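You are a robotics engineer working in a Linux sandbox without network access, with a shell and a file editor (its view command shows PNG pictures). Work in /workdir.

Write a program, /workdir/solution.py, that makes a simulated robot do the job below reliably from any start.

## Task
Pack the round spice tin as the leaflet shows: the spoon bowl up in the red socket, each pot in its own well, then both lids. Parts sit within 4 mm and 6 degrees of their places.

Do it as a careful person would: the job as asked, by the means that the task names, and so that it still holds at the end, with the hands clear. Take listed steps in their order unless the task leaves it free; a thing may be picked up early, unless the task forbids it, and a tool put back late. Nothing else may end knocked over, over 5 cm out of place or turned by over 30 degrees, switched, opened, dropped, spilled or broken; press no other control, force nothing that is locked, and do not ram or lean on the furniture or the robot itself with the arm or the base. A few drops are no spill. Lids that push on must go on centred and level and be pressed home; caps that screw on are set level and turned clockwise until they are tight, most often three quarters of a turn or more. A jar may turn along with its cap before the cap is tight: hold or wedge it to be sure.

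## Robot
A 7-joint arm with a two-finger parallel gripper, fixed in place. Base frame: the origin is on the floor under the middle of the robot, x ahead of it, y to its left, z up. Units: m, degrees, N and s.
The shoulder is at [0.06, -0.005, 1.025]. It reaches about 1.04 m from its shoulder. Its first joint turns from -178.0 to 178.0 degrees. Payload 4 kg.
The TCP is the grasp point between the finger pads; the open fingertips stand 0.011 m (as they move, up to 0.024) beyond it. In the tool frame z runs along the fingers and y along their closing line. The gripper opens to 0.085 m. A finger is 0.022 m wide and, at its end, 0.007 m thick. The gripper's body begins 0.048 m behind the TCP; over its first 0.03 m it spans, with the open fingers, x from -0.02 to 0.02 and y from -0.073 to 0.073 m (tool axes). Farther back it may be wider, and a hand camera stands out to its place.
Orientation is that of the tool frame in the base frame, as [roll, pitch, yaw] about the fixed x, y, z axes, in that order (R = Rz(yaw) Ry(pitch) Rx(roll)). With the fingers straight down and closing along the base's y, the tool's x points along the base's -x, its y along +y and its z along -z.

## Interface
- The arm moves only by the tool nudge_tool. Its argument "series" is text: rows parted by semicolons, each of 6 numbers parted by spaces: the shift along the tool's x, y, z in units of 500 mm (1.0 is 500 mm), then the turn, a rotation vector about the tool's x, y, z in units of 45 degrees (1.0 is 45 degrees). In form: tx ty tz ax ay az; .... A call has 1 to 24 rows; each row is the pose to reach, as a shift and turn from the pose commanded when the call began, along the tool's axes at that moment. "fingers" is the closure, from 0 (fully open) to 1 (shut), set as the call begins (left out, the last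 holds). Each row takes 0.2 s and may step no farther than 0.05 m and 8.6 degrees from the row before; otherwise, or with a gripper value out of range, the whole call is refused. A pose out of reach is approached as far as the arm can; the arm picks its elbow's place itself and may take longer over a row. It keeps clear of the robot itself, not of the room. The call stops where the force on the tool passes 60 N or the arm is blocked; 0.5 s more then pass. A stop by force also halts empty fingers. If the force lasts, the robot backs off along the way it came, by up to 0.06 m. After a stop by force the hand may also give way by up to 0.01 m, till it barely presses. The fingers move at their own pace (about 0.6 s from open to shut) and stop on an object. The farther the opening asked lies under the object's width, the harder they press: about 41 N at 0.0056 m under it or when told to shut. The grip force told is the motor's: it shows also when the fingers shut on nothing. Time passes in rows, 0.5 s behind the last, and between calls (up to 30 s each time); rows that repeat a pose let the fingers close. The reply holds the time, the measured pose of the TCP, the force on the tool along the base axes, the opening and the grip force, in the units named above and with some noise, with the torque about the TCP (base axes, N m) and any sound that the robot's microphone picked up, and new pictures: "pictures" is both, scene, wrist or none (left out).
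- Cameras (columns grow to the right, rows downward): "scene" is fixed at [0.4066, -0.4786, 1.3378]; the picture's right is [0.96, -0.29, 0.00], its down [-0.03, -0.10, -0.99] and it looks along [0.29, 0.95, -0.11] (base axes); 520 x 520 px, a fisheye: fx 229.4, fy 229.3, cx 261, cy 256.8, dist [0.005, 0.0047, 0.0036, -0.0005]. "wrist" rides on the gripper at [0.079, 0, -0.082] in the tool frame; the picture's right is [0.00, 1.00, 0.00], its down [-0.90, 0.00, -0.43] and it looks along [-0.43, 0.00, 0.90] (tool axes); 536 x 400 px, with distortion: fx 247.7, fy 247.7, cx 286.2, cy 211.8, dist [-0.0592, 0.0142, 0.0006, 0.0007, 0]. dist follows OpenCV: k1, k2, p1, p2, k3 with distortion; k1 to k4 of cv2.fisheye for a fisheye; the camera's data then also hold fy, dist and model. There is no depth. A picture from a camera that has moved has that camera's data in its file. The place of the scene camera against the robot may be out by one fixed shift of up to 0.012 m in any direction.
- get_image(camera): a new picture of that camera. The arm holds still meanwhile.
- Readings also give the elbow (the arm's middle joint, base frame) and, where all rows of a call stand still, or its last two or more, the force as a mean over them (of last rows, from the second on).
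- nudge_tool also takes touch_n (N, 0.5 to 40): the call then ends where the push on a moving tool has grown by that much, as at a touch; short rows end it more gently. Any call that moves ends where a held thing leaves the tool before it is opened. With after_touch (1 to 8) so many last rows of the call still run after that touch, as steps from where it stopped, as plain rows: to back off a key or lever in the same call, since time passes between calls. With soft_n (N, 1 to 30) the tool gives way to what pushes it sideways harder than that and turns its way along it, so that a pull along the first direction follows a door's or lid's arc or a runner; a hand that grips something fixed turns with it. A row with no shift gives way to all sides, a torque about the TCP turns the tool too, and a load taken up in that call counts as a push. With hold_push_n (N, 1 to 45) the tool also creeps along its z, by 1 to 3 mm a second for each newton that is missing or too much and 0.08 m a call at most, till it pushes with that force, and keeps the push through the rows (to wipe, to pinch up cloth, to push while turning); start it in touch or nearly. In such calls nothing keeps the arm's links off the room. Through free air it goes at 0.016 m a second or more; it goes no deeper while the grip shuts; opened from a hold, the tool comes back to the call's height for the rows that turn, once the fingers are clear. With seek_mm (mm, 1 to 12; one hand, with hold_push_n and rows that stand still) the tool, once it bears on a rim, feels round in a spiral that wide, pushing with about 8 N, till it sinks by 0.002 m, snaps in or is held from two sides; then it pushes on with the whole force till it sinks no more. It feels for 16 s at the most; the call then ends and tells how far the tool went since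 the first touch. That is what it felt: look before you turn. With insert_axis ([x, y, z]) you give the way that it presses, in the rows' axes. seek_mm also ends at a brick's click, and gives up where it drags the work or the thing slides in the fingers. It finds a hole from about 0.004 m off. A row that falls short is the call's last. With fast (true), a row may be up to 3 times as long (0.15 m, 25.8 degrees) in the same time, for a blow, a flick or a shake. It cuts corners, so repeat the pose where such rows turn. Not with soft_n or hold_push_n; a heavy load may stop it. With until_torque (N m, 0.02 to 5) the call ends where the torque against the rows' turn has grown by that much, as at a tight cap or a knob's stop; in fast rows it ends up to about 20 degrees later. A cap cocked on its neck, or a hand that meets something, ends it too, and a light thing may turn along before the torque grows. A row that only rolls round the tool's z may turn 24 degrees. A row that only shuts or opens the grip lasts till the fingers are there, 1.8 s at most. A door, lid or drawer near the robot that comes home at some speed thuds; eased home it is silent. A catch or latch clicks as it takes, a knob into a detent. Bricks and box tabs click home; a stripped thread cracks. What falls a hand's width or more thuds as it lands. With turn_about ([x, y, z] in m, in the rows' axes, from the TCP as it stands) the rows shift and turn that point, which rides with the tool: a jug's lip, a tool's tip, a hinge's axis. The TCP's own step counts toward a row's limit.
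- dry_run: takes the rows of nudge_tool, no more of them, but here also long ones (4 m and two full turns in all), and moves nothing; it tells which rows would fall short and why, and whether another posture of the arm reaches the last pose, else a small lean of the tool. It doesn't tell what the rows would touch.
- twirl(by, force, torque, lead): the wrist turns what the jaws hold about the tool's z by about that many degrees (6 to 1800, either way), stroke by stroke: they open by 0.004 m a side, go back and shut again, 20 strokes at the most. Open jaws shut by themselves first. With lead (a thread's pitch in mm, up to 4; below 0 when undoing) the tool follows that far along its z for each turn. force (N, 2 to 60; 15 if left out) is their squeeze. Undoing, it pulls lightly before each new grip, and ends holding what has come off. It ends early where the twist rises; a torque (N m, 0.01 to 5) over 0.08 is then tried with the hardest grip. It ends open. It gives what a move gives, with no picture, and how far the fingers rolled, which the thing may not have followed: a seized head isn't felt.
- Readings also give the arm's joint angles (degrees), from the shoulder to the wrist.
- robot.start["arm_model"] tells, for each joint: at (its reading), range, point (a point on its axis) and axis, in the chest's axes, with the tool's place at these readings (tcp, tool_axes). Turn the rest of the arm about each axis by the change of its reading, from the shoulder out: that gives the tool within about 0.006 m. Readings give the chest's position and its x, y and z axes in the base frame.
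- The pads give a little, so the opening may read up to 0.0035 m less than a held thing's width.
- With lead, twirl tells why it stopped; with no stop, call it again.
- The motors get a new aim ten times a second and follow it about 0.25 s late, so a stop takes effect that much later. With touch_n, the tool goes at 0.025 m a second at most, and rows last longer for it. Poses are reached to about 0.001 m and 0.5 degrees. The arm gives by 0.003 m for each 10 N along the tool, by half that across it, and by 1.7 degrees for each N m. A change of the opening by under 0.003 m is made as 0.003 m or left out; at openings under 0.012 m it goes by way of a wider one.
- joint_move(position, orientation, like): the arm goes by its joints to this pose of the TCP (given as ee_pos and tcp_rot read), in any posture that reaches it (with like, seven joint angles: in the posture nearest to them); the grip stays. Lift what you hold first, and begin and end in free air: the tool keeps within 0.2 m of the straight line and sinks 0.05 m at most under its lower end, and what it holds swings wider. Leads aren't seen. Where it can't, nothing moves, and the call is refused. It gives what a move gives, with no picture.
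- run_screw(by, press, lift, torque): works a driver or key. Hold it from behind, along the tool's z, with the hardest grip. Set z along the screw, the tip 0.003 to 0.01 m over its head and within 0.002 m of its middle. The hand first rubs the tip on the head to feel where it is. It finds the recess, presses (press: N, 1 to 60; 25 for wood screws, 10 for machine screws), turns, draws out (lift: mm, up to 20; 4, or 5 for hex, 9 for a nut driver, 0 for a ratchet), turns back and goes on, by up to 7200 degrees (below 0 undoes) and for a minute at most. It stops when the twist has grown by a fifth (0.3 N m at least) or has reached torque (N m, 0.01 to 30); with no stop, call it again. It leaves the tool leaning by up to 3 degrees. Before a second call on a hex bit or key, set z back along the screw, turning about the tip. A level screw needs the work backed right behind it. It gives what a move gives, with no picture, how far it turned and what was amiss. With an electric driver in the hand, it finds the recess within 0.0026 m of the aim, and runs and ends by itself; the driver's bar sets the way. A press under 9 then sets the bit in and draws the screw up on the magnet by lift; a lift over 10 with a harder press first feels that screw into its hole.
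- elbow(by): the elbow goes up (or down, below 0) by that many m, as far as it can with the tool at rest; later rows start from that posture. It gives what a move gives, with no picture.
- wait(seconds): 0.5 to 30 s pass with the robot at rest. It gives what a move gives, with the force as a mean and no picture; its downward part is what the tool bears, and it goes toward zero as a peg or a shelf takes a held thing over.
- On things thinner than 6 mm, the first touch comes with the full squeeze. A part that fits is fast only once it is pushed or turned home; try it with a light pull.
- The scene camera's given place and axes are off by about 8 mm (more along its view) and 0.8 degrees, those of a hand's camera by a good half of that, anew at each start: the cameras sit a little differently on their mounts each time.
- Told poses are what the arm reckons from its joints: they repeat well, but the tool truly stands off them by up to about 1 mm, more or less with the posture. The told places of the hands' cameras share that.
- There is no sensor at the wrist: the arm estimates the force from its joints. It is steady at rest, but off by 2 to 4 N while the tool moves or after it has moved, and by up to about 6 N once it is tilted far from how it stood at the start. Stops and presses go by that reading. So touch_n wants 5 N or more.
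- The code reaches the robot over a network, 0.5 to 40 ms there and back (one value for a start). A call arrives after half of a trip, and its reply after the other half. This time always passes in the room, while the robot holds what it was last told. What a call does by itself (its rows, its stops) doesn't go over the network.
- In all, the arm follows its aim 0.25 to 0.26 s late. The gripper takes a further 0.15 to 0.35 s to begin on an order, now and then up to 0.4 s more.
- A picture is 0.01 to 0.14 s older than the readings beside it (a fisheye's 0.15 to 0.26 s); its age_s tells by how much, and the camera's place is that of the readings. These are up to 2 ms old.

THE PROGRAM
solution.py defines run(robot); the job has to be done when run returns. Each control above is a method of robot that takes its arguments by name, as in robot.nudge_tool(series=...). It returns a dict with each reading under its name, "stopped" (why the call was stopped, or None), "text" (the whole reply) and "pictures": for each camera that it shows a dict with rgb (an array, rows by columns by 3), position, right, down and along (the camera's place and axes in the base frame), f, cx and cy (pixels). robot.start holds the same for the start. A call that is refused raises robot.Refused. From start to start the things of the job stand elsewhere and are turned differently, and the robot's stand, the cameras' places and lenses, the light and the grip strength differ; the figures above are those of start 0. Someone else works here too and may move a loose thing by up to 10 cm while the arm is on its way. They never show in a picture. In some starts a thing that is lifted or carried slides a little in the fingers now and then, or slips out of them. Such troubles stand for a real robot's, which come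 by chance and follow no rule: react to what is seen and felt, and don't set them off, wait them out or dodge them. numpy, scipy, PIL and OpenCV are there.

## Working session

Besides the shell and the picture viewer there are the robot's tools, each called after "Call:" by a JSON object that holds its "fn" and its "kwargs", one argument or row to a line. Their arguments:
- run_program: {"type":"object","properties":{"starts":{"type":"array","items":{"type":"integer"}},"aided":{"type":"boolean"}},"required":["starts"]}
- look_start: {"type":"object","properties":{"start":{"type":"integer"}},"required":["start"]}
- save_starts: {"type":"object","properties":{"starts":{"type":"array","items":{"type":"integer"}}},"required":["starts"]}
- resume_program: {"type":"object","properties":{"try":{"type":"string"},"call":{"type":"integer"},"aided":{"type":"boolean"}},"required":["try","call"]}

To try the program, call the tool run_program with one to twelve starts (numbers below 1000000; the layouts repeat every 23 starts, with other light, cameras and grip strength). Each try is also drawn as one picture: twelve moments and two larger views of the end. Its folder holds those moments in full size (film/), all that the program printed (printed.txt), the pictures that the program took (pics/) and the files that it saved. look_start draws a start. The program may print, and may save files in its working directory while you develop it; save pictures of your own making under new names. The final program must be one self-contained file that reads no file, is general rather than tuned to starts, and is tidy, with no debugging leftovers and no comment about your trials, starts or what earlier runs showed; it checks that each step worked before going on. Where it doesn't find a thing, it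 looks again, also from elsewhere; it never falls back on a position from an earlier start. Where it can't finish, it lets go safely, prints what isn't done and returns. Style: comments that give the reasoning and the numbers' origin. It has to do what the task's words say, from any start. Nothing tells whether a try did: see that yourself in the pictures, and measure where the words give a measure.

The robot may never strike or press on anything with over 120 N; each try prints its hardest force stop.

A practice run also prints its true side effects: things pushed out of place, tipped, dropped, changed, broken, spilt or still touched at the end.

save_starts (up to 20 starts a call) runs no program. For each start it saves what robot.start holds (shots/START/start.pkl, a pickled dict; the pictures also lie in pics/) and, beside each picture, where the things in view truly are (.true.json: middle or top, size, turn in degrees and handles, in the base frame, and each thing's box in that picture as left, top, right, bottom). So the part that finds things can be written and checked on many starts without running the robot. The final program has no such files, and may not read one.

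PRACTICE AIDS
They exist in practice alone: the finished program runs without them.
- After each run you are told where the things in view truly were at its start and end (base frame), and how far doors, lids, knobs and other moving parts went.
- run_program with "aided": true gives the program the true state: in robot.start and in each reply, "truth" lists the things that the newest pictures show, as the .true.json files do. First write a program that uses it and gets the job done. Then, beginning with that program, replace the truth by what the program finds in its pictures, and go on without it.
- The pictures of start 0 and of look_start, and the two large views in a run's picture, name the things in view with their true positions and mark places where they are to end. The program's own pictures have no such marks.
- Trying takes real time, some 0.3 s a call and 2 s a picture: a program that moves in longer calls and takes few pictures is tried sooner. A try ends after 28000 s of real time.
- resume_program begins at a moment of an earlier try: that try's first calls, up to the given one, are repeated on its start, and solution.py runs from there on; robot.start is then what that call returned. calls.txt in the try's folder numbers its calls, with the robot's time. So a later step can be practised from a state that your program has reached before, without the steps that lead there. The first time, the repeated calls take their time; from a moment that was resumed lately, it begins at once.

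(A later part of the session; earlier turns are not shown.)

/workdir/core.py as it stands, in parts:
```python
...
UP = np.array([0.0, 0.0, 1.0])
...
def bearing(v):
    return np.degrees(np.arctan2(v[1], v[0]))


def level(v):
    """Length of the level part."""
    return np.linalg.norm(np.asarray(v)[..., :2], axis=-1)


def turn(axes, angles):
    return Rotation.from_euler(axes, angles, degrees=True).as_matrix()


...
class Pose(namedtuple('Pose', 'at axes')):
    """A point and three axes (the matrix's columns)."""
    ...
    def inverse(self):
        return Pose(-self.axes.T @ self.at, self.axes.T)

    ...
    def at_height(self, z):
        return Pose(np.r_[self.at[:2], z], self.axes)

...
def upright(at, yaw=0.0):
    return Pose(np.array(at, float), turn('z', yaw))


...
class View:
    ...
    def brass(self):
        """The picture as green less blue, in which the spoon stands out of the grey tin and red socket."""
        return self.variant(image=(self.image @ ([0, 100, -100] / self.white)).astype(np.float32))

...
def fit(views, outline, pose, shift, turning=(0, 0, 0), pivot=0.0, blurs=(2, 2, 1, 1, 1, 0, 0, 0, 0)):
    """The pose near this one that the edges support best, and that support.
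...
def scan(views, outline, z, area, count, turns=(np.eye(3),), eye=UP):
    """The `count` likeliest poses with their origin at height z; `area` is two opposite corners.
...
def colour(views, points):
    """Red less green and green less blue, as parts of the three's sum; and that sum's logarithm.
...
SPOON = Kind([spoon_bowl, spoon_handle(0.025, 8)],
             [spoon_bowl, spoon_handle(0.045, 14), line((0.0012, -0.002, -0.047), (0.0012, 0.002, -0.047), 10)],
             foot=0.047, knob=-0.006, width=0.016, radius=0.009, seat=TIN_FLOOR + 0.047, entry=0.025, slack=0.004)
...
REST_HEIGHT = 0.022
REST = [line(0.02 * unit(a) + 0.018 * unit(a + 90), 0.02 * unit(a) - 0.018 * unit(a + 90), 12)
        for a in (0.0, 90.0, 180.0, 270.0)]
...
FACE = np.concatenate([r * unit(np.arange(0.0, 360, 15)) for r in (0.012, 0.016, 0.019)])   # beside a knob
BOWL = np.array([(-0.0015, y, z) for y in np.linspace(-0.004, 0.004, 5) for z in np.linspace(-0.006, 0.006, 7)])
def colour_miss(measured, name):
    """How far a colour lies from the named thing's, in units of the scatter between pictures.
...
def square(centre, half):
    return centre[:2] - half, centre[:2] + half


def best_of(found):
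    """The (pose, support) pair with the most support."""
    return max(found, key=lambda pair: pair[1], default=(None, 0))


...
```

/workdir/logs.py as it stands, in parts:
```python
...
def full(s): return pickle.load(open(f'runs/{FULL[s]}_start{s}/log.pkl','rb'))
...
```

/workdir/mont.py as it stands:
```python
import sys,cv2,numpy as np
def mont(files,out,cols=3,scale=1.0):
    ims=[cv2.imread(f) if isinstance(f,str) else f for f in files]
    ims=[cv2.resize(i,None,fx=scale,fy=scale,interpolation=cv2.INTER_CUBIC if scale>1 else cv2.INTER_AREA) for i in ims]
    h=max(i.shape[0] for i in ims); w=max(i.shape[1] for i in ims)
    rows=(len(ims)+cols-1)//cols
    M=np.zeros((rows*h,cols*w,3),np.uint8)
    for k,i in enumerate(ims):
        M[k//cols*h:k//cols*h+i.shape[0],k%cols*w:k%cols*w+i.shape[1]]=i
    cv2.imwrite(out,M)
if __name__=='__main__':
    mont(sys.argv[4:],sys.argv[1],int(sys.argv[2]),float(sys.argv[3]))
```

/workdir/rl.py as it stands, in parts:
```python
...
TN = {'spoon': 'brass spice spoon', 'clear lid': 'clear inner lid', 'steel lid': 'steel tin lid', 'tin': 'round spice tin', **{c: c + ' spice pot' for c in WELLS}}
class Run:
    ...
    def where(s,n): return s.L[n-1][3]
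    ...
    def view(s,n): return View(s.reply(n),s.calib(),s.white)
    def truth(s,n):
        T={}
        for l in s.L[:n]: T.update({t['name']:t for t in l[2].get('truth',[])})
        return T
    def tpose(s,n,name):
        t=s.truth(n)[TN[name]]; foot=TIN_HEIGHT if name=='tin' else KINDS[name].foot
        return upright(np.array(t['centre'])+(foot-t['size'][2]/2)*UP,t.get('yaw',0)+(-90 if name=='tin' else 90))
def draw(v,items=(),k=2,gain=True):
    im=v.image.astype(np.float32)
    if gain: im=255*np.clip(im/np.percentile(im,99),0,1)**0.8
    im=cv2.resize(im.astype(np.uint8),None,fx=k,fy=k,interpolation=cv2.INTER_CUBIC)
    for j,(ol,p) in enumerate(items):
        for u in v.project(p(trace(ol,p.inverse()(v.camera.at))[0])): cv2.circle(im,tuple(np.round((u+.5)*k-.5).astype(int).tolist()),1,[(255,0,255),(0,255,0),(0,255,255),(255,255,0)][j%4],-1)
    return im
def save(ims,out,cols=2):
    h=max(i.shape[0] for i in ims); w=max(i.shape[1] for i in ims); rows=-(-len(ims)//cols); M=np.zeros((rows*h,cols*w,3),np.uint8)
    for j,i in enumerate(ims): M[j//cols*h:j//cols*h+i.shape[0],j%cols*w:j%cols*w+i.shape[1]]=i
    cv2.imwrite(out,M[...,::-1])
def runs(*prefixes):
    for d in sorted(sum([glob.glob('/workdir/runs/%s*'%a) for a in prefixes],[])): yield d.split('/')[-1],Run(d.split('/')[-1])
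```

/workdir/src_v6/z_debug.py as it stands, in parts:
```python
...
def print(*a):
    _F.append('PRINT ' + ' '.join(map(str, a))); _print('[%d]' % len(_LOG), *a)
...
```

Call:
{"fn": "run_program", "kwargs": {
  "starts": [50,51,52,53,54,55],
  "aided": true
}}

```text
start 50: the program ran to its end; ended at 413 s after 98 calls; force stops 0; side effects: none; picture: runs/032_start50/film.png
truly, at the start (base frame, m): round spice tin middle [0.668, 0.024, 0.832], turned -90.0 degrees; white spice pot middle [0.742, 0.179, 0.816], turned -90.0 degrees; yellow spice pot middle [0.568, -0.119, 0.816], turned 16.0 degrees; red spice pot middle [0.598, 0.256, 0.816], turned -90.0 degrees; green spice pot middle [0.594, 0.179, 0.816], turned -90.0 degrees; brown spice pot middle [0.738, 0.256, 0.816], turned -90.0 degrees; black spice pot middle [0.668, 0.174, 0.816], turned -90.0 degrees; orange spice pot middle [0.668, 0.251, 0.816], turned -90.0 degrees; brass spice spoon middle [0.718, -0.129, 0.822], turned -90.0 degrees; clear inner lid middle [0.668, 0.404, 0.798], turned -90.0 degrees; steel tin lid middle [0.644, -0.339, 0.807], turned -71.0 degrees; long blue board middle [0.668, 0.044, 0.784], turned -90.0 degrees; spice leaflet middle [0.88, 0.24, 0.913], turned -90.0 degrees
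truly, at the end (base frame, m): round spice tin middle [0.668, 0.024, 0.832], turned -90.0 degrees; yellow spice pot middle [0.568, -0.119, 0.816], turned 16.0 degrees; red spice pot middle [0.598, 0.256, 0.816], turned -90.0 degrees; green spice pot middle [0.594, 0.179, 0.816], turned -90.0 degrees; brass spice spoon middle [0.636, -0.044, 0.806], turned 100.0 degrees; clear inner lid middle [0.668, 0.404, 0.798], turned -90.0 degrees; steel tin lid middle [0.644, -0.339, 0.807], turned -71.0 degrees; long blue board middle [0.668, 0.044, 0.784], turned -90.0 degrees; spoon rest middle [0.718, -0.128, 0.8], turned -90.0 degrees; foil sachet middle [0.909, -0.041, 0.784], turned -99.0 degrees; teaspoon middle [0.895, -0.16, 0.787], turned -8.0 degrees; spice leaflet middle [0.88, 0.24, 0.913], turned -90.0 degrees; sponge middle [0.88, -0.31, 0.796]
[29] RES 0 attempts 1 x 0.5 y -0.3 tilt 0 yaw -0 tin [0.668, 0.024]
[38] fell r 75 rest 118 z 17 116
[49] spoon there was no room or reach for the hand
[56] spoon there was no room or reach for the hand
[63] spoon there was no room or reach for the hand
[70] spoon there was no room or reach for the hand
[77] spoon there was no room or reach for the hand
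[84] spoon there was no room or reach for the hand
[91] spoon there was no room or reach for the hand
[98] spoon there was no room or reach for the hand
[98] RES 1 attempts 0 x -46.4 y 67.7 tilt 116 yaw -170 tin [0.668, 0.024]

start 51: the program ran to its end; ended at 987 s after 267 calls; force stops 0; side effects: none; picture: runs/032_start51/film.png
truly, at the start (base frame, m): round spice tin middle [0.618, 0.124, 0.832], turned -90.0 degrees; white spice pot middle [0.692, 0.279, 0.816], turned -90.0 degrees; yellow spice pot middle [0.538, -0.057, 0.816], turned -95.0 degrees; red spice pot middle [0.548, 0.356, 0.816], turned -90.0 degrees; green spice pot middle [0.519, 0.284, 0.816], turned -88.0 degrees; brown spice pot middle [0.688, 0.356, 0.816], turned -90.0 degrees; black spice pot middle [0.618, 0.274, 0.816], turned -90.0 degrees; orange spice pot middle [0.618, 0.351, 0.816], turned -90.0 degrees; brass spice spoon middle [0.668, -0.029, 0.822], turned -90.0 degrees; clear inner lid middle [0.618, 0.504, 0.798], turned -90.0 degrees; steel tin lid middle [0.599, -0.226, 0.807], turned -11.0 degrees; spoon rest middle [0.668, -0.028, 0.8], turned -90.0 degrees; long blue board middle [0.618, 0.144, 0.784], turned -90.0 degrees
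truly, at the end (base frame, m): round spice tin middle [0.618, 0.124, 0.832], turned -90.0 degrees; white spice pot middle [0.692, 0.279, 0.816], turned -90.0 degrees; yellow spice pot middle [0.538, -0.057, 0.816], turned -95.0 degrees; red spice pot middle [0.548, 0.356, 0.816], turned -90.0 degrees; green spice pot middle [0.519, 0.284, 0.816], turned -88.0 degrees; brown spice pot middle [0.688, 0.356, 0.816], turned -90.0 degrees; black spice pot middle [0.618, 0.274, 0.816], turned -90.0 degrees; orange spice pot middle [0.618, 0.351, 0.816], turned -90.0 degrees; clear inner lid middle [0.618, 0.504, 0.798], turned -90.0 degrees; steel tin lid middle [0.599, -0.226, 0.807], turned -11.0 degrees; long blue board middle [0.618, 0.144, 0.784], turned -90.0 degrees; spoon rest middle [0.679, -0.035, 0.8], turned -97.0 degrees; foil sachet middle [0.859, 0.06, 0.784], turned -99.0 degrees; spice leaflet middle [0.83, 0.34, 0.913], turned -90.0 degrees; teaspoon middle [0.845, -0.06, 0.787], turned -8.0 degrees
truly, parts that move: dial turns from 0 (shut) to 355 (open) degrees: 0 at the start, 0 to 0 on the way, 0 at the end
[29] RES 0 attempts 1 x 1.1 y 0.9 tilt 0 yaw -1 tin [0.618, 0.124]
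[38] fell r 15 rest 150 z 16 103
[60] laid [0.595, -0.226, 0.828] 94
[81] laid [0.596, -0.228, 0.828] 94
[102] laid [0.597, -0.227, 0.828] 94
[128] RES 1 attempts 4 x 1.0 y 2.0 tilt 4 yaw -90 tin [0.618, 0.124]
[137] fell r 124 rest 66 z 2 88
[154] spoon there was no room or reach for the hand
[173] laid [0.598, -0.226, 0.826] 90
[198] RES 2 attempts 3 x 1.3 y 1.7 tilt 3 yaw -178 tin [0.618, 0.124]
[207] fell r 75 rest 184 z 21 56
[218] spoon there was no room or reach for the hand
[225] spoon there was no room or reach for the hand
[232] spoon there was no room or reach for the hand
[239] spoon there was no room or reach for the hand
[246] spoon there was no room or reach for the hand
[253] spoon there was no room or reach for the hand
[260] spoon there was no room or reach for the hand
[267] spoon there was no room or reach for the hand
[267] RES 3 attempts 0 x -4.5 y 16.9 tilt 56 yaw 156 tin [0.618, 0.124]

start 52: the program ran to its end; ended at 572 s after 154 calls; force stops 0; side effects: none; picture: runs/032_start52/film.png
truly, at the start (base frame, m): round spice tin middle [0.668, 0.024, 0.832], turned -90.0 degrees; white spice pot middle [0.742, 0.179, 0.816], turned -90.0 degrees; yellow spice pot middle [0.769, -0.159, 0.816], turned -84.0 degrees; red spice pot middle [0.598, 0.256, 0.816], turned -90.0 degrees; green spice pot middle [0.594, 0.179, 0.816], turned -90.0 degrees; brown spice pot middle [0.738, 0.256, 0.816], turned -90.0 degrees; black spice pot middle [0.668, 0.174, 0.816], turned -90.0 degrees; orange spice pot middle [0.668, 0.251, 0.816], turned -90.0 degrees; brass spice spoon middle [0.718, -0.129, 0.822], turned -90.0 degrees; clear inner lid middle [0.668, 0.404, 0.798], turned -90.0 degrees; steel tin lid middle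 [0.67, -0.341, 0.807], turned -10.0 degrees; long blue board middle [0.668, 0.044, 0.784], turned -90.0 degrees; spoon rest middle [0.718, -0.128, 0.8], turned -90.0 degrees
truly, at the end (base frame, m): round spice tin middle [0.668, 0.024, 0.832], turned -90.0 degrees; white spice pot middle [0.742, 0.179, 0.816], turned -90.0 degrees; yellow spice pot middle [0.769, -0.159, 0.816], turned -84.0 degrees; red spice pot middle [0.598, 0.256, 0.816], turned -90.0 degrees; green spice pot middle [0.594, 0.179, 0.816], turned -90.0 degrees; brown spice pot middle [0.738, 0.256, 0.816], turned -90.0 degrees; black spice pot middle [0.668, 0.174, 0.816], turned -90.0 degrees; orange spice pot middle [0.668, 0.251, 0.816], turned -90.0 degrees; brass spice spoon middle [0.717, -0.129, 0.822], turned -130.0 degrees; clear inner lid middle [0.668, 0.404, 0.798], turned -90.0 degrees; steel tin lid middle [0.67, -0.341, 0.807], turned -10.0 degrees; spoon rest middle [0.718, -0.128, 0.8], turned -90.0 degrees; long blue board middle [0.668, 0.044, 0.784], turned -90.0 degrees; sponge middle [0.88, -0.31, 0.796]
truly, parts that move: dial turns from 0 (shut) to 355 (open) degrees: 0 at the start, 0 to 0 on the way, 0 at the end
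[29] RES 0 attempts 1 x 2.3 y 0.1 tilt 0 yaw 0 tin [0.668, 0.024]
[38] fell r 160 rest 2 z 33 4
[56] spoon it was not found
[70] spoon it was not found
[84] spoon it was not found
[98] spoon it was not found
[112] spoon it was not found
[126] spoon it was not found
[140] spoon it was not found
[154] spoon it was not found
[154] RES 1 attempts 0 x -125.8 y 153.1 tilt 4 yaw -40 tin [0.668, 0.024]

start 53: the program ran to its end; ended at 566 s after 150 calls; force stops 0; side effects: none; picture: runs/032_start53/film.png
truly, at the start (base frame, m): round spice tin middle [0.668, 0.124, 0.832], turned -90.0 degrees; white spice pot middle [0.742, 0.279, 0.816], turned -90.0 degrees; yellow spice pot middle [0.568, -0.063, 0.816], turned -139.0 degrees; red spice pot middle [0.598, 0.356, 0.816], turned -90.0 degrees; green spice pot middle [0.594, 0.279, 0.816], turned -90.0 degrees; brown spice pot middle [0.738, 0.356, 0.816], turned -90.0 degrees; black spice pot middle [0.668, 0.274, 0.816], turned -90.0 degrees; orange spice pot middle [0.668, 0.351, 0.816], turned -90.0 degrees; clear inner lid middle [0.668, 0.504, 0.798], turned -90.0 degrees; steel tin lid middle [0.642, -0.231, 0.807], turned -22.0 degrees; long blue board middle [0.668, 0.144, 0.784], turned -90.0 degrees
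truly, at the end (base frame, m): round spice tin middle [0.667, 0.124, 0.832], turned -90.0 degrees; white spice pot middle [0.742, 0.279, 0.816], turned -90.0 degrees; yellow spice pot middle [0.568, -0.063, 0.816], turned -139.0 degrees; red spice pot middle [0.598, 0.356, 0.816], turned -90.0 degrees; green spice pot middle [0.594, 0.279, 0.816], turned -90.0 degrees; brown spice pot middle [0.738, 0.356, 0.816], turned -90.0 degrees; black spice pot middle [0.668, 0.274, 0.816], turned -90.0 degrees; orange spice pot middle [0.668, 0.351, 0.816], turned -90.0 degrees; clear inner lid middle [0.668, 0.504, 0.798], turned -90.0 degrees; steel tin lid middle [0.642, -0.231, 0.807], turned -22.0 degrees; spoon rest middle [0.718, -0.028, 0.8], turned -90.0 degrees; long blue board middle [0.668, 0.144, 0.784], turned -90.0 degrees; foil sachet middle [0.909, 0.06, 0.784], turned -99.0 degrees; teaspoon middle [0.895, -0.06, 0.787], turned -8.0 degrees; tear strip middle [0.949, 0.053, 0.784], turned -99.0 degrees; sponge middle [0.88, -0.21, 0.796]
truly, parts that move: dial turns from 0 (shut) to 355 (open) degrees: 0 at the start, 0 to 0 on the way, 0 at the end
[30] RES 0 attempts 1 x 0.6 y -1.2 tilt 0 yaw 4 tin [0.668, 0.124]
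[39] fell r 34 rest 142 z 18 90
[60] laid [0.639, -0.231, 0.827] 90
[85] RES 1 attempts 2 x 1.1 y -2.0 tilt 0 yaw 0 tin [0.667, 0.124]
[94] fell r 119 rest 43 z 2 88
[101] spoon there was no room or reach for the hand
[108] spoon there was no room or reach for the hand
[115] spoon there was no room or reach for the hand
[122] spoon there was no room or reach for the hand
[129] spoon there was no room or reach for the hand
[136] spoon there was no room or reach for the hand
[143] spoon there was no room or reach for the hand
[150] spoon there was no room or reach for the hand
[150] RES 2 attempts 0 x -116.3 y 112.9 tilt 88 yaw -30 tin [0.667, 0.124]

start 54: the program ran to its end; ended at 921 s after 257 calls; force stops 0; side effects: none; picture: runs/032_start54/film.png
truly, at the start (base frame, m): round spice tin middle [0.618, 0.174, 0.832], turned -90.0 degrees; white spice pot middle [0.692, 0.329, 0.816], turned -90.0 degrees; yellow spice pot middle [0.77, 0.082, 0.807], turned 97.0 degrees; red spice pot middle [0.548, 0.406, 0.816], turned -90.0 degrees; green spice pot middle [0.544, 0.329, 0.816], turned -90.0 degrees; brown spice pot middle [0.688, 0.406, 0.816], turned -90.0 degrees; black spice pot middle [0.618, 0.324, 0.816], turned -90.0 degrees; orange spice pot middle [0.618, 0.401, 0.816], turned -90.0 degrees; brass spice spoon middle [0.668, 0.021, 0.822], turned -90.0 degrees; clear inner lid middle [0.594, 0.601, 0.798], turned -7.0 degrees; steel tin lid middle [0.645, -0.176, 0.807], turned -2.0 degrees; long blue board middle [0.618, 0.194, 0.784], turned -90.0 degrees; spoon rest middle [0.668, 0.022, 0.8], turned -90.0 degrees
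truly, at the end (base frame, m): round spice tin middle [0.618, 0.172, 0.832], turned -90.0 degrees; white spice pot middle [0.692, 0.329, 0.816], turned -90.0 degrees; yellow spice pot middle [0.77, 0.082, 0.807], turned 97.0 degrees; red spice pot middle [0.548, 0.406, 0.816], turned -90.0 degrees; green spice pot middle [0.544, 0.329, 0.816], turned -90.0 degrees; brown spice pot middle [0.688, 0.406, 0.816], turned -90.0 degrees; black spice pot middle [0.618, 0.324, 0.816], turned -90.0 degrees; orange spice pot middle [0.618, 0.401, 0.816], turned -90.0 degrees; brass spice spoon middle [0.573, -0.265, 0.792], turned -95.0 degrees; clear inner lid middle [0.594, 0.601, 0.798], turned -7.0 degrees; steel tin lid middle [0.641, -0.179, 0.807], turned -3.0 degrees; spoon rest middle [0.668, 0.021, 0.8], turned -89.0 degrees; sponge middle [0.83, -0.16, 0.796]
truly, parts that move: dial turns from 0 (shut) to 355 (open) degrees: 0 at the start, 0 to 0 on the way, 0 at the end
[29] RES 0 attempts 1 x 1.0 y 0.1 tilt 0 yaw -0 tin [0.618, 0.174]
[39] fell r 150 rest 37 z 15 117
[56] spoon there was no room or reach for the hand
[70] spoon there was no room or reach for the hand
[84] spoon there was no room or reach for the hand
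[103] laid [0.642, -0.176, 0.827] 90
[128] RES 1 attempts 5 x 0.7 y 0.1 tilt 0 yaw -0 tin [0.618, 0.174]
[137] fell r 78 rest 101 z 28 37
[155] laid [0.629, -0.202, 0.806] 91
[173] spoon there was no room or reach for the hand
[186] spoon there was no room or reach for the hand
[201] spoon it was not found
[215] spoon it was not found
[229] spoon it was not found
[243] spoon it was not found
[257] spoon it was not found
[257] RES 2 attempts 0 x -31.0 y 436.7 tilt 75 yaw -5 tin [0.618, 0.172]

start 55: the program ran to its end; ended at 763 s after 251 calls; force stops 0; side effects: none; picture: runs/032_start55/film.png
truly, at the start (base frame, m): round spice tin middle [0.568, 0.174, 0.832], turned -90.0 degrees; white spice pot middle [0.642, 0.329, 0.816], turned -90.0 degrees; yellow spice pot middle [0.518, 0.022, 0.816], turned -90.0 degrees; red spice pot middle [0.474, 0.432, 0.816], turned -170.0 degrees; green spice pot middle [0.471, 0.324, 0.816], turned -81.0 degrees; brown spice pot middle [0.638, 0.406, 0.816], turned -90.0 degrees; black spice pot middle [0.724, 0.069, 0.807], turned -159.0 degrees; orange spice pot middle [0.568, 0.401, 0.816], turned -90.0 degrees; brass spice spoon middle [0.618, 0.021, 0.822], turned -90.0 degrees; clear inner lid middle [0.568, 0.554, 0.798], turned -90.0 degrees; steel tin lid middle [0.552, -0.219, 0.807], turned -92.0 degrees; long blue board middle [0.568, 0.194, 0.784], turned -90.0 degrees
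truly, at the end (base frame, m): round spice tin middle [0.56, 0.174, 0.832], turned -90.0 degrees; white spice pot middle [0.642, 0.329, 0.816], turned -90.0 degrees; yellow spice pot middle [0.518, 0.022, 0.816], turned -90.0 degrees; red spice pot middle [0.474, 0.432, 0.816], turned -170.0 degrees; green spice pot middle [0.471, 0.324, 0.816], turned -81.0 degrees; brown spice pot middle [0.638, 0.406, 0.816], turned -90.0 degrees; black spice pot middle [0.724, 0.069, 0.807], turned -159.0 degrees; orange spice pot middle [0.568, 0.401, 0.816], turned -90.0 degrees; brass spice spoon middle [0.482, 0.172, 0.822], turned 91.0 degrees; clear inner lid middle [0.568, 0.554, 0.798], turned -90.0 degrees; steel tin lid middle [0.552, -0.219, 0.807], turned -92.0 degrees; long blue board middle [0.568, 0.194, 0.784], turned -90.0 degrees; spoon rest middle [0.62, 0.021, 0.8], turned -94.0 degrees; spice leaflet middle [0.78, 0.39, 0.913], turned -90.0 degrees; teaspoon middle [0.795, -0.01, 0.787], turned -8.0 degrees
truly, parts that move: dial turns from 0 (shut) to 355 (open) degrees: 0 at the start, 0 to 0 on the way, 0 at the end
[29] RES 0 attempts 1 x 1.2 y 0.1 tilt 0 yaw -0 tin [0.568, 0.174]
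[39] fell r 203 rest 43 z 2 88
[60] laid [0.55, -0.219, 0.826] 90
[105] RES 1 attempts 2 x 1.6 y -0.0 tilt 0 yaw 180 tin [0.564, 0.173]
[115] fell r 170 rest 34 z 16 125
[136] laid [0.55, -0.22, 0.826] 90
[161] RES 2 attempts 2 x 0.6 y 1.9 tilt 4 yaw 180 tin [0.564, 0.173]
[170] fell r 149 rest 32 z 15 122
[188] spoon there was no room or reach for the hand
[206] laid [0.549, -0.22, 0.826] 90
[251] RES 3 attempts 3 x 0.4 y 1.5 tilt 3 yaw -179 tin [0.56, 0.174]
```

```bash
cd /workdir && sed -n '/^38 /,/^57 /p' runs/032_start52/full.txt | cut -c1-130 | tail -42; cat > t49.py <<'EOF'
from rl import *
R=Run('032_start52'); ns=[n for n in R.pics if n>42][:3]; vs=[R.view(n) for n in ns]; print(ns,[R.where(n) for n in ns])
T=R.truth(ns[-1]); rest=upright(np.array(T['spoon rest']['centre'])+0.011*UP); sp=R.tpose(ns[-1],'spoon')
area=square(sp.at,0.13); turns=[turn('z',a) for a in range(-40,50,10)]
for p in scan(vs,REST,0.789+REST_HEIGHT,area,4,turns):
    q,s=fit(vs,REST,p,0.002,(0,0,4)); print(q.at,s,colour(vs,q(0.85*FACE)),colour_miss(colour(vs,q(0.85*FACE)),'rest'))
print(fit(vs,SPOON.outline,sp,0.001,(3,3,10))[1],fit([v.brass() for v in vs],SPOON.outline,sp,0.001,(3,3,10))[1])
save([draw(v,[(REST,rest),(SPOON.outline,sp)],k=1) for v in vs],'v/a.png',3)
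EOF
python t49.py
```

```text
38 recover>fingers t97.5 [0.7226, -0.1282, 0.9277] gap22.8 F[-1.6, 1.4, -1.5]   
PRINT fell r 160 rest 2 z 33 4
39 _until>settle_spoon>locate_tin>look_down>move t99.5 [0.6131, 0.0216, 0.9485] gap85.1 F[-0.8, 0.0, -1.0]   PIC
      fit orient_tin 0.40 [-0.2 -0.2  0.1] [0.  0.  0.1]
   orient_tin True [ 1.  -0.4  0.9] tilt 0/0 yaw -90.0/-90.0
40 _until>settle_spoon>move t101.2 [0.5995, 0.0233, 0.9229] gap85.1 F[0.2, 4.1, -0.4]   PIC
      fit follow_tin 0.70 [-0.1 -0.3 -0.2] [0. 0. 0.]
   follow_tin True [ 1.1 -0.1  0.9] tilt 0/0
   settle_spoon False x -125.8 y 152.9 tilt 4 yaw -40
41 _until>locate>look_down>move t104.1 [0.6214, -0.3152, 0.9423] gap85.1 F[0.7, 0.9, 0.6]   PIC
   find steel lid True [ 0.9 -0.7  1.4] tilt 0/0
42 _until>pick>locate>look_down>move t106.6 [0.6677, -0.1178, 0.9837] gap85.1 F[0.7, 2.5, -0.3]   PIC
43 _until>pick>locate>move t111.2 [0.6971, -0.1459, 0.9462] gap85.1 F[0.8, 1.7, 0.9]   PIC
44 _until>pick>locate>move t116.5 [0.6238, -0.1032, 0.9456] gap85.1 F[-1.9, 2.5, -0.5]   
45 _until>pick>locate>move t119.8 [0.7049, -0.1031, 0.9474] gap85.1 F[-0.5, 0.8, 0.4]   PIC
   find_fallen spoon None
   find spoon False [5.6 0.8 0.6] tilt 0/4
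46 _until>pick>locate>move t138.7 [0.5199, -0.1505, 1.14] gap85.1 F[0.9, 1.1, -1.0]   PIC
47 _until>pick>locate>move t141.1 [0.5215, 0.1201, 1.1381] gap85.1 F[1.0, 1.3, 1.2]   PIC
48 _until>pick>locate>move t143.6 [0.5198, 0.4197, 1.1404] gap85.1 F[-0.9, 1.2, 0.2]   PIC
   find spoon True [ 2.2 -0.3  1. ] tilt 4/4
49 _until>pick>locate>look_down>move t149.0 [0.6637, -0.1197, 0.9826] gap85.1 F[-0.5, 2.4, -0.2]   PIC
50 _until>pick>locate>move t153.5 [0.6932, -0.1472, 0.9472] gap85.1 F[0.1, 1.0, 0.9]   PIC
51 _until>pick>locate>move t158.8 [0.6241, -0.1057, 0.946] gap85.1 F[-2.2, 2.8, -1.7]   
52 _until>pick>locate>move t162.2 [0.7013, -0.1056, 0.947] gap85.1 F[0.6, 0.6, 0.1]   PIC
   find_fallen spoon None
   find spoon False [ 2.2 -0.3  1. ] tilt 4/4
53 _until>pick>locate>move t180.3 [0.5393, 0.4705, 1.0683] gap85.1 F[1.9, 1.7, -0.9]   PIC
54 _until>pick>locate>move t182.4 [0.5396, 0.2599, 1.0696] gap85.1 F[0.2, 1.3, -1.0]   PIC
55 _until>pick>locate>move t184.6 [0.539, 0.0197, 1.0706] gap85.1 F[2.0, 0.6, -1.5]   PIC
56 _until>pick>locate>move t187.0 [0.5402, -0.2397, 1.0705] gap85.1 F[0.6, 0.3, -0.6]   PIC
   find_fallen spoon None
   find spoon False [ 2.2 -0.3  1. ] tilt 4/4
PRINT spoon it was not found
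57 _until>settle_spoon>locate_tin>look_down>move t190.8 [0.6144, 0.021, 0.948] gap85.1 F[-0.9, 2.3, 0.0]   PIC
[43, 45, 46] ['_until>pick>locate>move', '_until>pick>locate>move', '_until>pick>locate>move']
[ 0.72 -0.13  0.81] 0.7007843075723353 [0.07 0.12 0.05] 1.2162387921636784
[ 0.78 -0.16  0.81] 0.2109190037933185 [0.14 0.37 0.32] 11.795449383213041
[ 0.72 -0.02  0.81] 0.23814640617728497 [ 0.02 -0.   -0.25] 4.270142387864784
[ 0.62 -0.01  0.81] 0.19284981029274595 [-0.02 -0.03  0.15] 6.088011813110155
0.38718657818434216 0.3128410433839388
```

View /workdir/v/a.png

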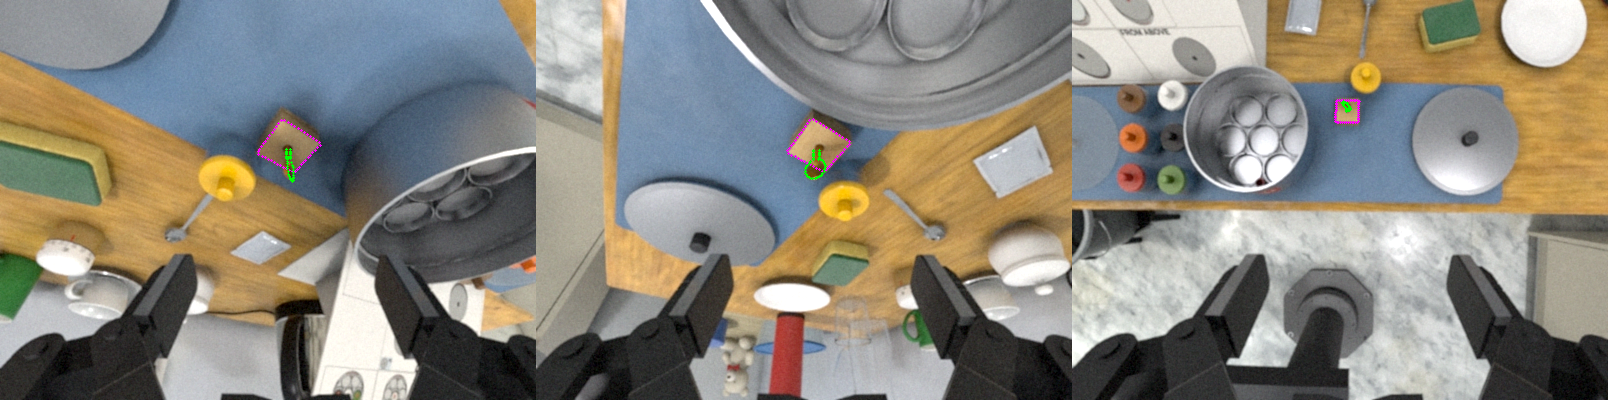

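```bash
cd /workdir && cat > t50.py <<'EOF'
from rl import *
import re
for nm,R in runs('024','025','029_start44','029_start48','030','032'):
    txt=open(R.dir+'/full.txt').read().split('\n'); last=None; prev=None; cnt=0
    for l in txt:
        m=re.match(r'(\d+) ',l)
        if m: last=int(m.group(1))
        if l.startswith('   find spoon') and last>22 and 'locate>move' in R.where(last):
            ns=[m for m in R.pics if m<=last][-3:]
            if 'look_down' not in R.where(ns[0]): continue
            T=R.truth(last); t=T[TN['spoon']]; key=tuple(t['centre'])
            rest=upright(np.array(T['spoon rest']['centre'])+0.011*UP,T['spoon rest']['yaw']+90)
            if key==prev or level(R.view(ns[0]).camera.at-rest.at)>0.13: continue
            prev=key; vs=[R.view(n) for n in ns]
            rest=fit(vs,REST,rest,0.002,(0,0,4))[0]
            pose=rest.at_height(0.789+0.004+SPOON.foot); hole=upright((0,0,-0.038)); out=[]
            for V in (vs,[v.brass() for v in vs]):
                p,s=best_of(fit(V,SPOON.outline,pose@Pose(hole.at,turn('yz',a))@hole.inverse(),(0.0007,0.0007,0),(3,5,10),hole.at[2]) for a in itertools.product((-9,9),range(-90,90,30)))
                out.append('%.2f tilt %.0f yaw %.0f col %.1f'%(s,p.tilt,bearing(p.axes[:,0]),min(colour_miss(colour([v],p(BOWL)),'spoon') for v in vs)))
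            d=level(np.array(t['centre'])-rest.at)
            print(nm,last,'IN ' if d<0.008 and t['tilt']<25 else 'out','d %.0f tilt %d yaw %d'%(1000*d,t['tilt'],t['yaw']+90),out,flush=True)
EOF
timeout 570 python t50.py | sort -k3,3 -s | cut -c1-150
```

```text
025_start13 45 IN  d 5 tilt 16 yaw 0 ['0.51 tilt 14 yaw 3 col 1.4', '0.25 tilt 13 yaw 11 col 1.8']
032_start52 45 IN  d 2 tilt 4 yaw -40 ['0.31 tilt 5 yaw -37 col 2.2', '0.31 tilt 1 yaw -25 col 2.1']
024_start13 45 out d 39 tilt 88 yaw 223 ['0.11 tilt 20 yaw 28 col 3.2', '0.08 tilt 22 yaw 31 col 4.1']
024_start4 45 out d 33 tilt 120 yaw 20 ['0.14 tilt 23 yaw 57 col 3.8', '0.07 tilt 21 yaw 59 col 3.6']
024_start4 62 out d 41 tilt 90 yaw 53 ['0.03 tilt 7 yaw -2 col 2.7', '0.03 tilt 10 yaw 8 col 2.4']
024_start4 74 out d 46 tilt 90 yaw 53 ['0.07 tilt 14 yaw 6 col 2.4', '0.06 tilt 15 yaw 6 col 2.5']
024_start4 90 out d 52 tilt 90 yaw 52 ['0.07 tilt 16 yaw 7 col 2.7', '0.06 tilt 18 yaw 22 col 2.8']
024_start4 111 out d 16 tilt 90 yaw 40 ['0.11 tilt 4 yaw -50 col 1.1', '0.09 tilt 23 yaw 33 col 1.0']
024_start4 145 out d 48 tilt 113 yaw 3 ['0.10 tilt 19 yaw -90 col 2.9', '0.09 tilt 20 yaw -90 col 3.0']
024_start4 179 out d 47 tilt 113 yaw 4 ['0.05 tilt 16 yaw -11 col 2.2', '0.04 tilt 17 yaw 64 col 2.7']
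024_start4 209 out d 41 tilt 117 yaw 6 ['0.04 tilt 14 yaw -16 col 2.4', '0.03 tilt 15 yaw 23 col 2.5']
024_start4 224 out d 45 tilt 116 yaw 5 ['0.04 tilt 13 yaw -24 col 2.9', '0.02 tilt 15 yaw 58 col 2.7']
024_start9 45 out d 34 tilt 120 yaw -3 ['0.14 tilt 22 yaw -71 col 3.2', '0.13 tilt 23 yaw -55 col 4.3']
024_start9 62 out d 36 tilt 118 yaw -9 ['0.11 tilt 16 yaw 21 col 3.4', '0.09 tilt 16 yaw 25 col 3.2']
024_start9 79 out d 38 tilt 117 yaw -13 ['0.06 tilt 12 yaw 13 col 2.3', '0.07 tilt 16 yaw 31 col 2.2']
024_start9 95 out d 42 tilt 90 yaw -39 ['0.03 tilt 9 yaw -102 col 2.2', '0.04 tilt 16 yaw 4 col 3.9']
024_start9 111 out d 44 tilt 90 yaw -39 ['0.05 tilt 17 yaw 24 col 3.7', '0.03 tilt 16 yaw 3 col 4.0']
025_start13 77 out d 42 tilt 88 yaw 113 ['0.12 tilt 21 yaw -62 col 3.8', '0.10 tilt 21 yaw -62 col 3.8']
025_start13 123 out d 17 tilt 90 yaw 219 ['0.10 tilt 3 yaw -48 col 5.8', '0.09 tilt 12 yaw 21 col 2.0']
025_start13 141 out d 27 tilt 127 yaw -80 ['0.10 tilt 29 yaw 65 col 1.9', '0.10 tilt 19 yaw 4 col 3.7']
025_start13 154 out d 30 tilt 123 yaw -68 ['0.08 tilt 12 yaw -20 col 2.5', '0.09 tilt 15 yaw -60 col 2.6']
025_start17 45 out d 40 tilt 117 yaw -14 ['0.11 tilt 23 yaw -37 col 1.0', '0.09 tilt 21 yaw 67 col 3.7']
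025_start17 80 out d 42 tilt 114 yaw -24 ['0.04 tilt 10 yaw -3 col 2.9', '0.03 tilt 14 yaw 13 col 3.1']
025_start17 98 out d 43 tilt 90 yaw -45 ['0.03 tilt 12 yaw 1 col 2.9', '0.06 tilt 14 yaw -1 col 2.8']
025_start17 116 out d 69 tilt 90 yaw -45 ['0.05 tilt 12 yaw 4 col 2.6', '0.05 tilt 13 yaw 18 col 3.0']
025_start17 133 out d 15 tilt 90 yaw 30 ['0.16 tilt 25 yaw 27 col 1.3', '0.19 tilt 26 yaw 25 col 1.3']
025_start4 55 out d 37 tilt 120 yaw 259 ['0.10 tilt 20 yaw 6 col 0.7', '0.10 tilt 23 yaw -31 col 2.6']
025_start4 89 out d 28 tilt 131 yaw 210 ['0.07 tilt 8 yaw -53 col 4.6', '0.06 tilt 8 yaw -50 col 3.4']
025_start4 102 out d 35 tilt 88 yaw 268 ['0.02 tilt 13 yaw -46 col 3.0', '0.02 tilt 9 yaw -48 col 3.1']
025_start4 115 out d 79 tilt 88 yaw 267 ['0.06 tilt 13 yaw 11 col 2.4', '0.04 tilt 13 yaw 9 col 2.5']
025_start9 45 out d 34 tilt 120 yaw 14 ['0.11 tilt 21 yaw -62 col 3.2', '0.14 tilt 23 yaw -23 col 4.2']
025_start9 79 out d 35 tilt 119 yaw 16 ['0.03 tilt 12 yaw -100 col 3.1', '0.02 tilt 16 yaw 3 col 3.8']
025_start9 96 out d 37 tilt 117 yaw 19 ['0.05 tilt 18 yaw 30 col 3.6', '0.05 tilt 19 yaw 32 col 3.7']
025_start9 114 out d 40 tilt 112 yaw 35 ['-0.00 tilt 14 yaw -3 col 4.0', '-0.01 tilt 16 yaw 56 col 1.8']
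025_start9 128 out d 56 tilt 90 yaw 51 ['0.06 tilt 20 yaw 4 col 2.8', '0.04 tilt 21 yaw -7 col 2.8']
029_start44 31 out d 125 tilt 105 yaw 46 ['0.06 tilt 14 yaw -10 col 3.6', '0.05 tilt 18 yaw 13 col 3.6']
029_start44 44 out d 123 tilt 105 yaw 49 ['0.06 tilt 17 yaw -60 col 3.1', '0.04 tilt 26 yaw 6 col 3.1']
029_start48 27 out d 47 tilt 88 yaw -67 ['0.13 tilt 21 yaw 24 col 2.0', '0.09 tilt 22 yaw -66 col 3.6']
029_start48 51 out d 17 tilt 90 yaw -89 ['0.14 tilt 19 yaw -16 col 1.0', '0.15 tilt 26 yaw 43 col 0.6']
029_start48 65 out d 32 tilt 126 yaw 267 ['0.13 tilt 14 yaw -1 col 2.5', '0.09 tilt 14 yaw 2 col 1.6']
029_start48 80 out d 39 tilt 121 yaw 268 ['0.12 tilt 15 yaw -7 col 2.1', '0.09 tilt 18 yaw -29 col 3.7']
029_start48 99 out d 16 tilt 90 yaw -80 ['0.20 tilt 28 yaw 44 col 1.5', '0.17 tilt 28 yaw 39 col 1.6']
029_start48 113 out d 33 tilt 88 yaw -37 ['0.08 tilt 13 yaw -69 col 4.0', '0.09 tilt 10 yaw -75 col 4.1']
029_start48 127 out d 68 tilt 88 yaw -38 ['0.07 tilt 11 yaw -90 col 2.6', '0.09 tilt 11 yaw -68 col 3.4']
029_start48 145 out d 15 tilt 90 yaw 240 ['0.15 tilt 23 yaw 54 col 0.4', '0.16 tilt 24 yaw 54 col 0.5']
029_start48 159 out d 36 tilt 88 yaw 210 ['0.05 tilt 18 yaw -7 col 2.7', '0.07 tilt 16 yaw -27 col 2.8']
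030_start13 45 out d 35 tilt 118 yaw -16 ['0.13 tilt 21 yaw -63 col 3.8', '0.10 tilt 21 yaw -60 col 3.8']
030_start17 44 out d 36 tilt 90 yaw 97 ['0.05 tilt 5 yaw 19 col 3.6', '0.01 tilt 4 yaw 20 col 3.8']
030_start17 102 out d 62 tilt 88 yaw 65 ['0.12 tilt 21 yaw -29 col 3.3', '0.09 tilt 22 yaw 68 col 3.0']
030_start17 186 out d 37 tilt 119 yaw 13 ['0.12 tilt 23 yaw 57 col 2.8', '0.08 tilt 22 yaw 62 col 3.7']
030_start17 212 out d 96 tilt 88 yaw -18 ['0.03 tilt 8 yaw -8 col 3.0', '0.02 tilt 10 yaw 22 col 2.7']
030_start44 54 out d 49 tilt 88 yaw -82 ['0.13 tilt 22 yaw -27 col 4.2', '0.04 tilt 21 yaw 1 col 3.5']
030_start44 109 out d 35 tilt 120 yaw 193 ['0.13 tilt 21 yaw 67 col 4.3', '0.06 tilt 24 yaw 26 col 3.3']
030_start48 47 out d 33 tilt 119 yaw 11 ['0.07 tilt 2 yaw 9 col 3.8', '0.12 tilt 22 yaw -66 col 3.6']
030_start48 129 out d 34 tilt 120 yaw 8 ['0.05 tilt 1 yaw 5 col 6.7', '0.06 tilt 2 yaw -66 col 3.2']
030_start48 185 out d 87 tilt 90 yaw 133 ['0.08 tilt 17 yaw -94 col 3.3', '0.06 tilt 17 yaw -95 col 3.3']
032_start50 45 out d 116 tilt 116 yaw 190 ['0.03 tilt 9 yaw 8 col 4.8', '0.04 tilt 10 yaw -18 col 5.0']
032_start51 45 out d 148 tilt 103 yaw 48 ['0.05 tilt 6 yaw -32 col 3.0', '0.04 tilt 13 yaw -56 col 12.1']
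032_start51 144 out d 65 tilt 88 yaw 202 ['0.02 tilt 9 yaw -80 col 2.7', '0.02 tilt 9 yaw -81 col 1.9']
032_start51 162 out d 47 tilt 88 yaw 202 ['0.06 tilt 9 yaw -20 col 2.5', '0.05 tilt 21 yaw -115 col 2.5']
032_start53 46 out d 139 tilt 90 yaw 2 ['0.13 tilt 34 yaw -98 col 3.5', '0.02 tilt 17 yaw -2 col 2.8']
032_start53 101 out d 41 tilt 88 yaw -30 ['0.03 tilt 6 yaw 64 col 2.3', '0.04 tilt 5 yaw 65 col 2.8']
032_start54 46 out d 37 tilt 117 yaw -18 ['0.12 tilt 21 yaw -74 col 2.9', '0.09 tilt 21 yaw -73 col 3.0']
032_start54 64 out d 39 tilt 115 yaw -32 ['0.01 tilt 23 yaw -99 col 1.6', '0.01 tilt 17 yaw 2 col 3.7']
032_start54 78 out d 40 tilt 90 yaw -47 ['0.01 tilt 24 yaw -99 col 1.3', '-0.02 tilt 17 yaw -1 col 3.8']
032_start54 92 out d 83 tilt 90 yaw -46 ['0.02 tilt 23 yaw -105 col 1.7', '-0.01 tilt 18 yaw 2 col 3.9']
032_start54 144 out d 100 tilt 37 yaw -69 ['0.16 tilt 34 yaw -101 col 3.7', '0.10 tilt 14 yaw -8 col 3.0']
032_start55 46 out d 45 tilt 88 yaw 223 ['0.05 tilt 18 yaw 60 col 3.1', '0.11 tilt 22 yaw 18 col 3.1']
032_start55 122 out d 36 tilt 125 yaw 192 ['0.13 tilt 22 yaw -72 col 3.0', '0.09 tilt 21 yaw -73 col 2.6']
032_start55 177 out d 33 tilt 122 yaw 174 ['0.11 tilt 22 yaw 65 col 3.3', '0.09 tilt 22 yaw 67 col 3.2']
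032_start55 196 out d 36 tilt 120 yaw 171 ['0.03 tilt 12 yaw 3 col 3.8', '0.02 tilt 13 yaw 3 col 3.8']
```

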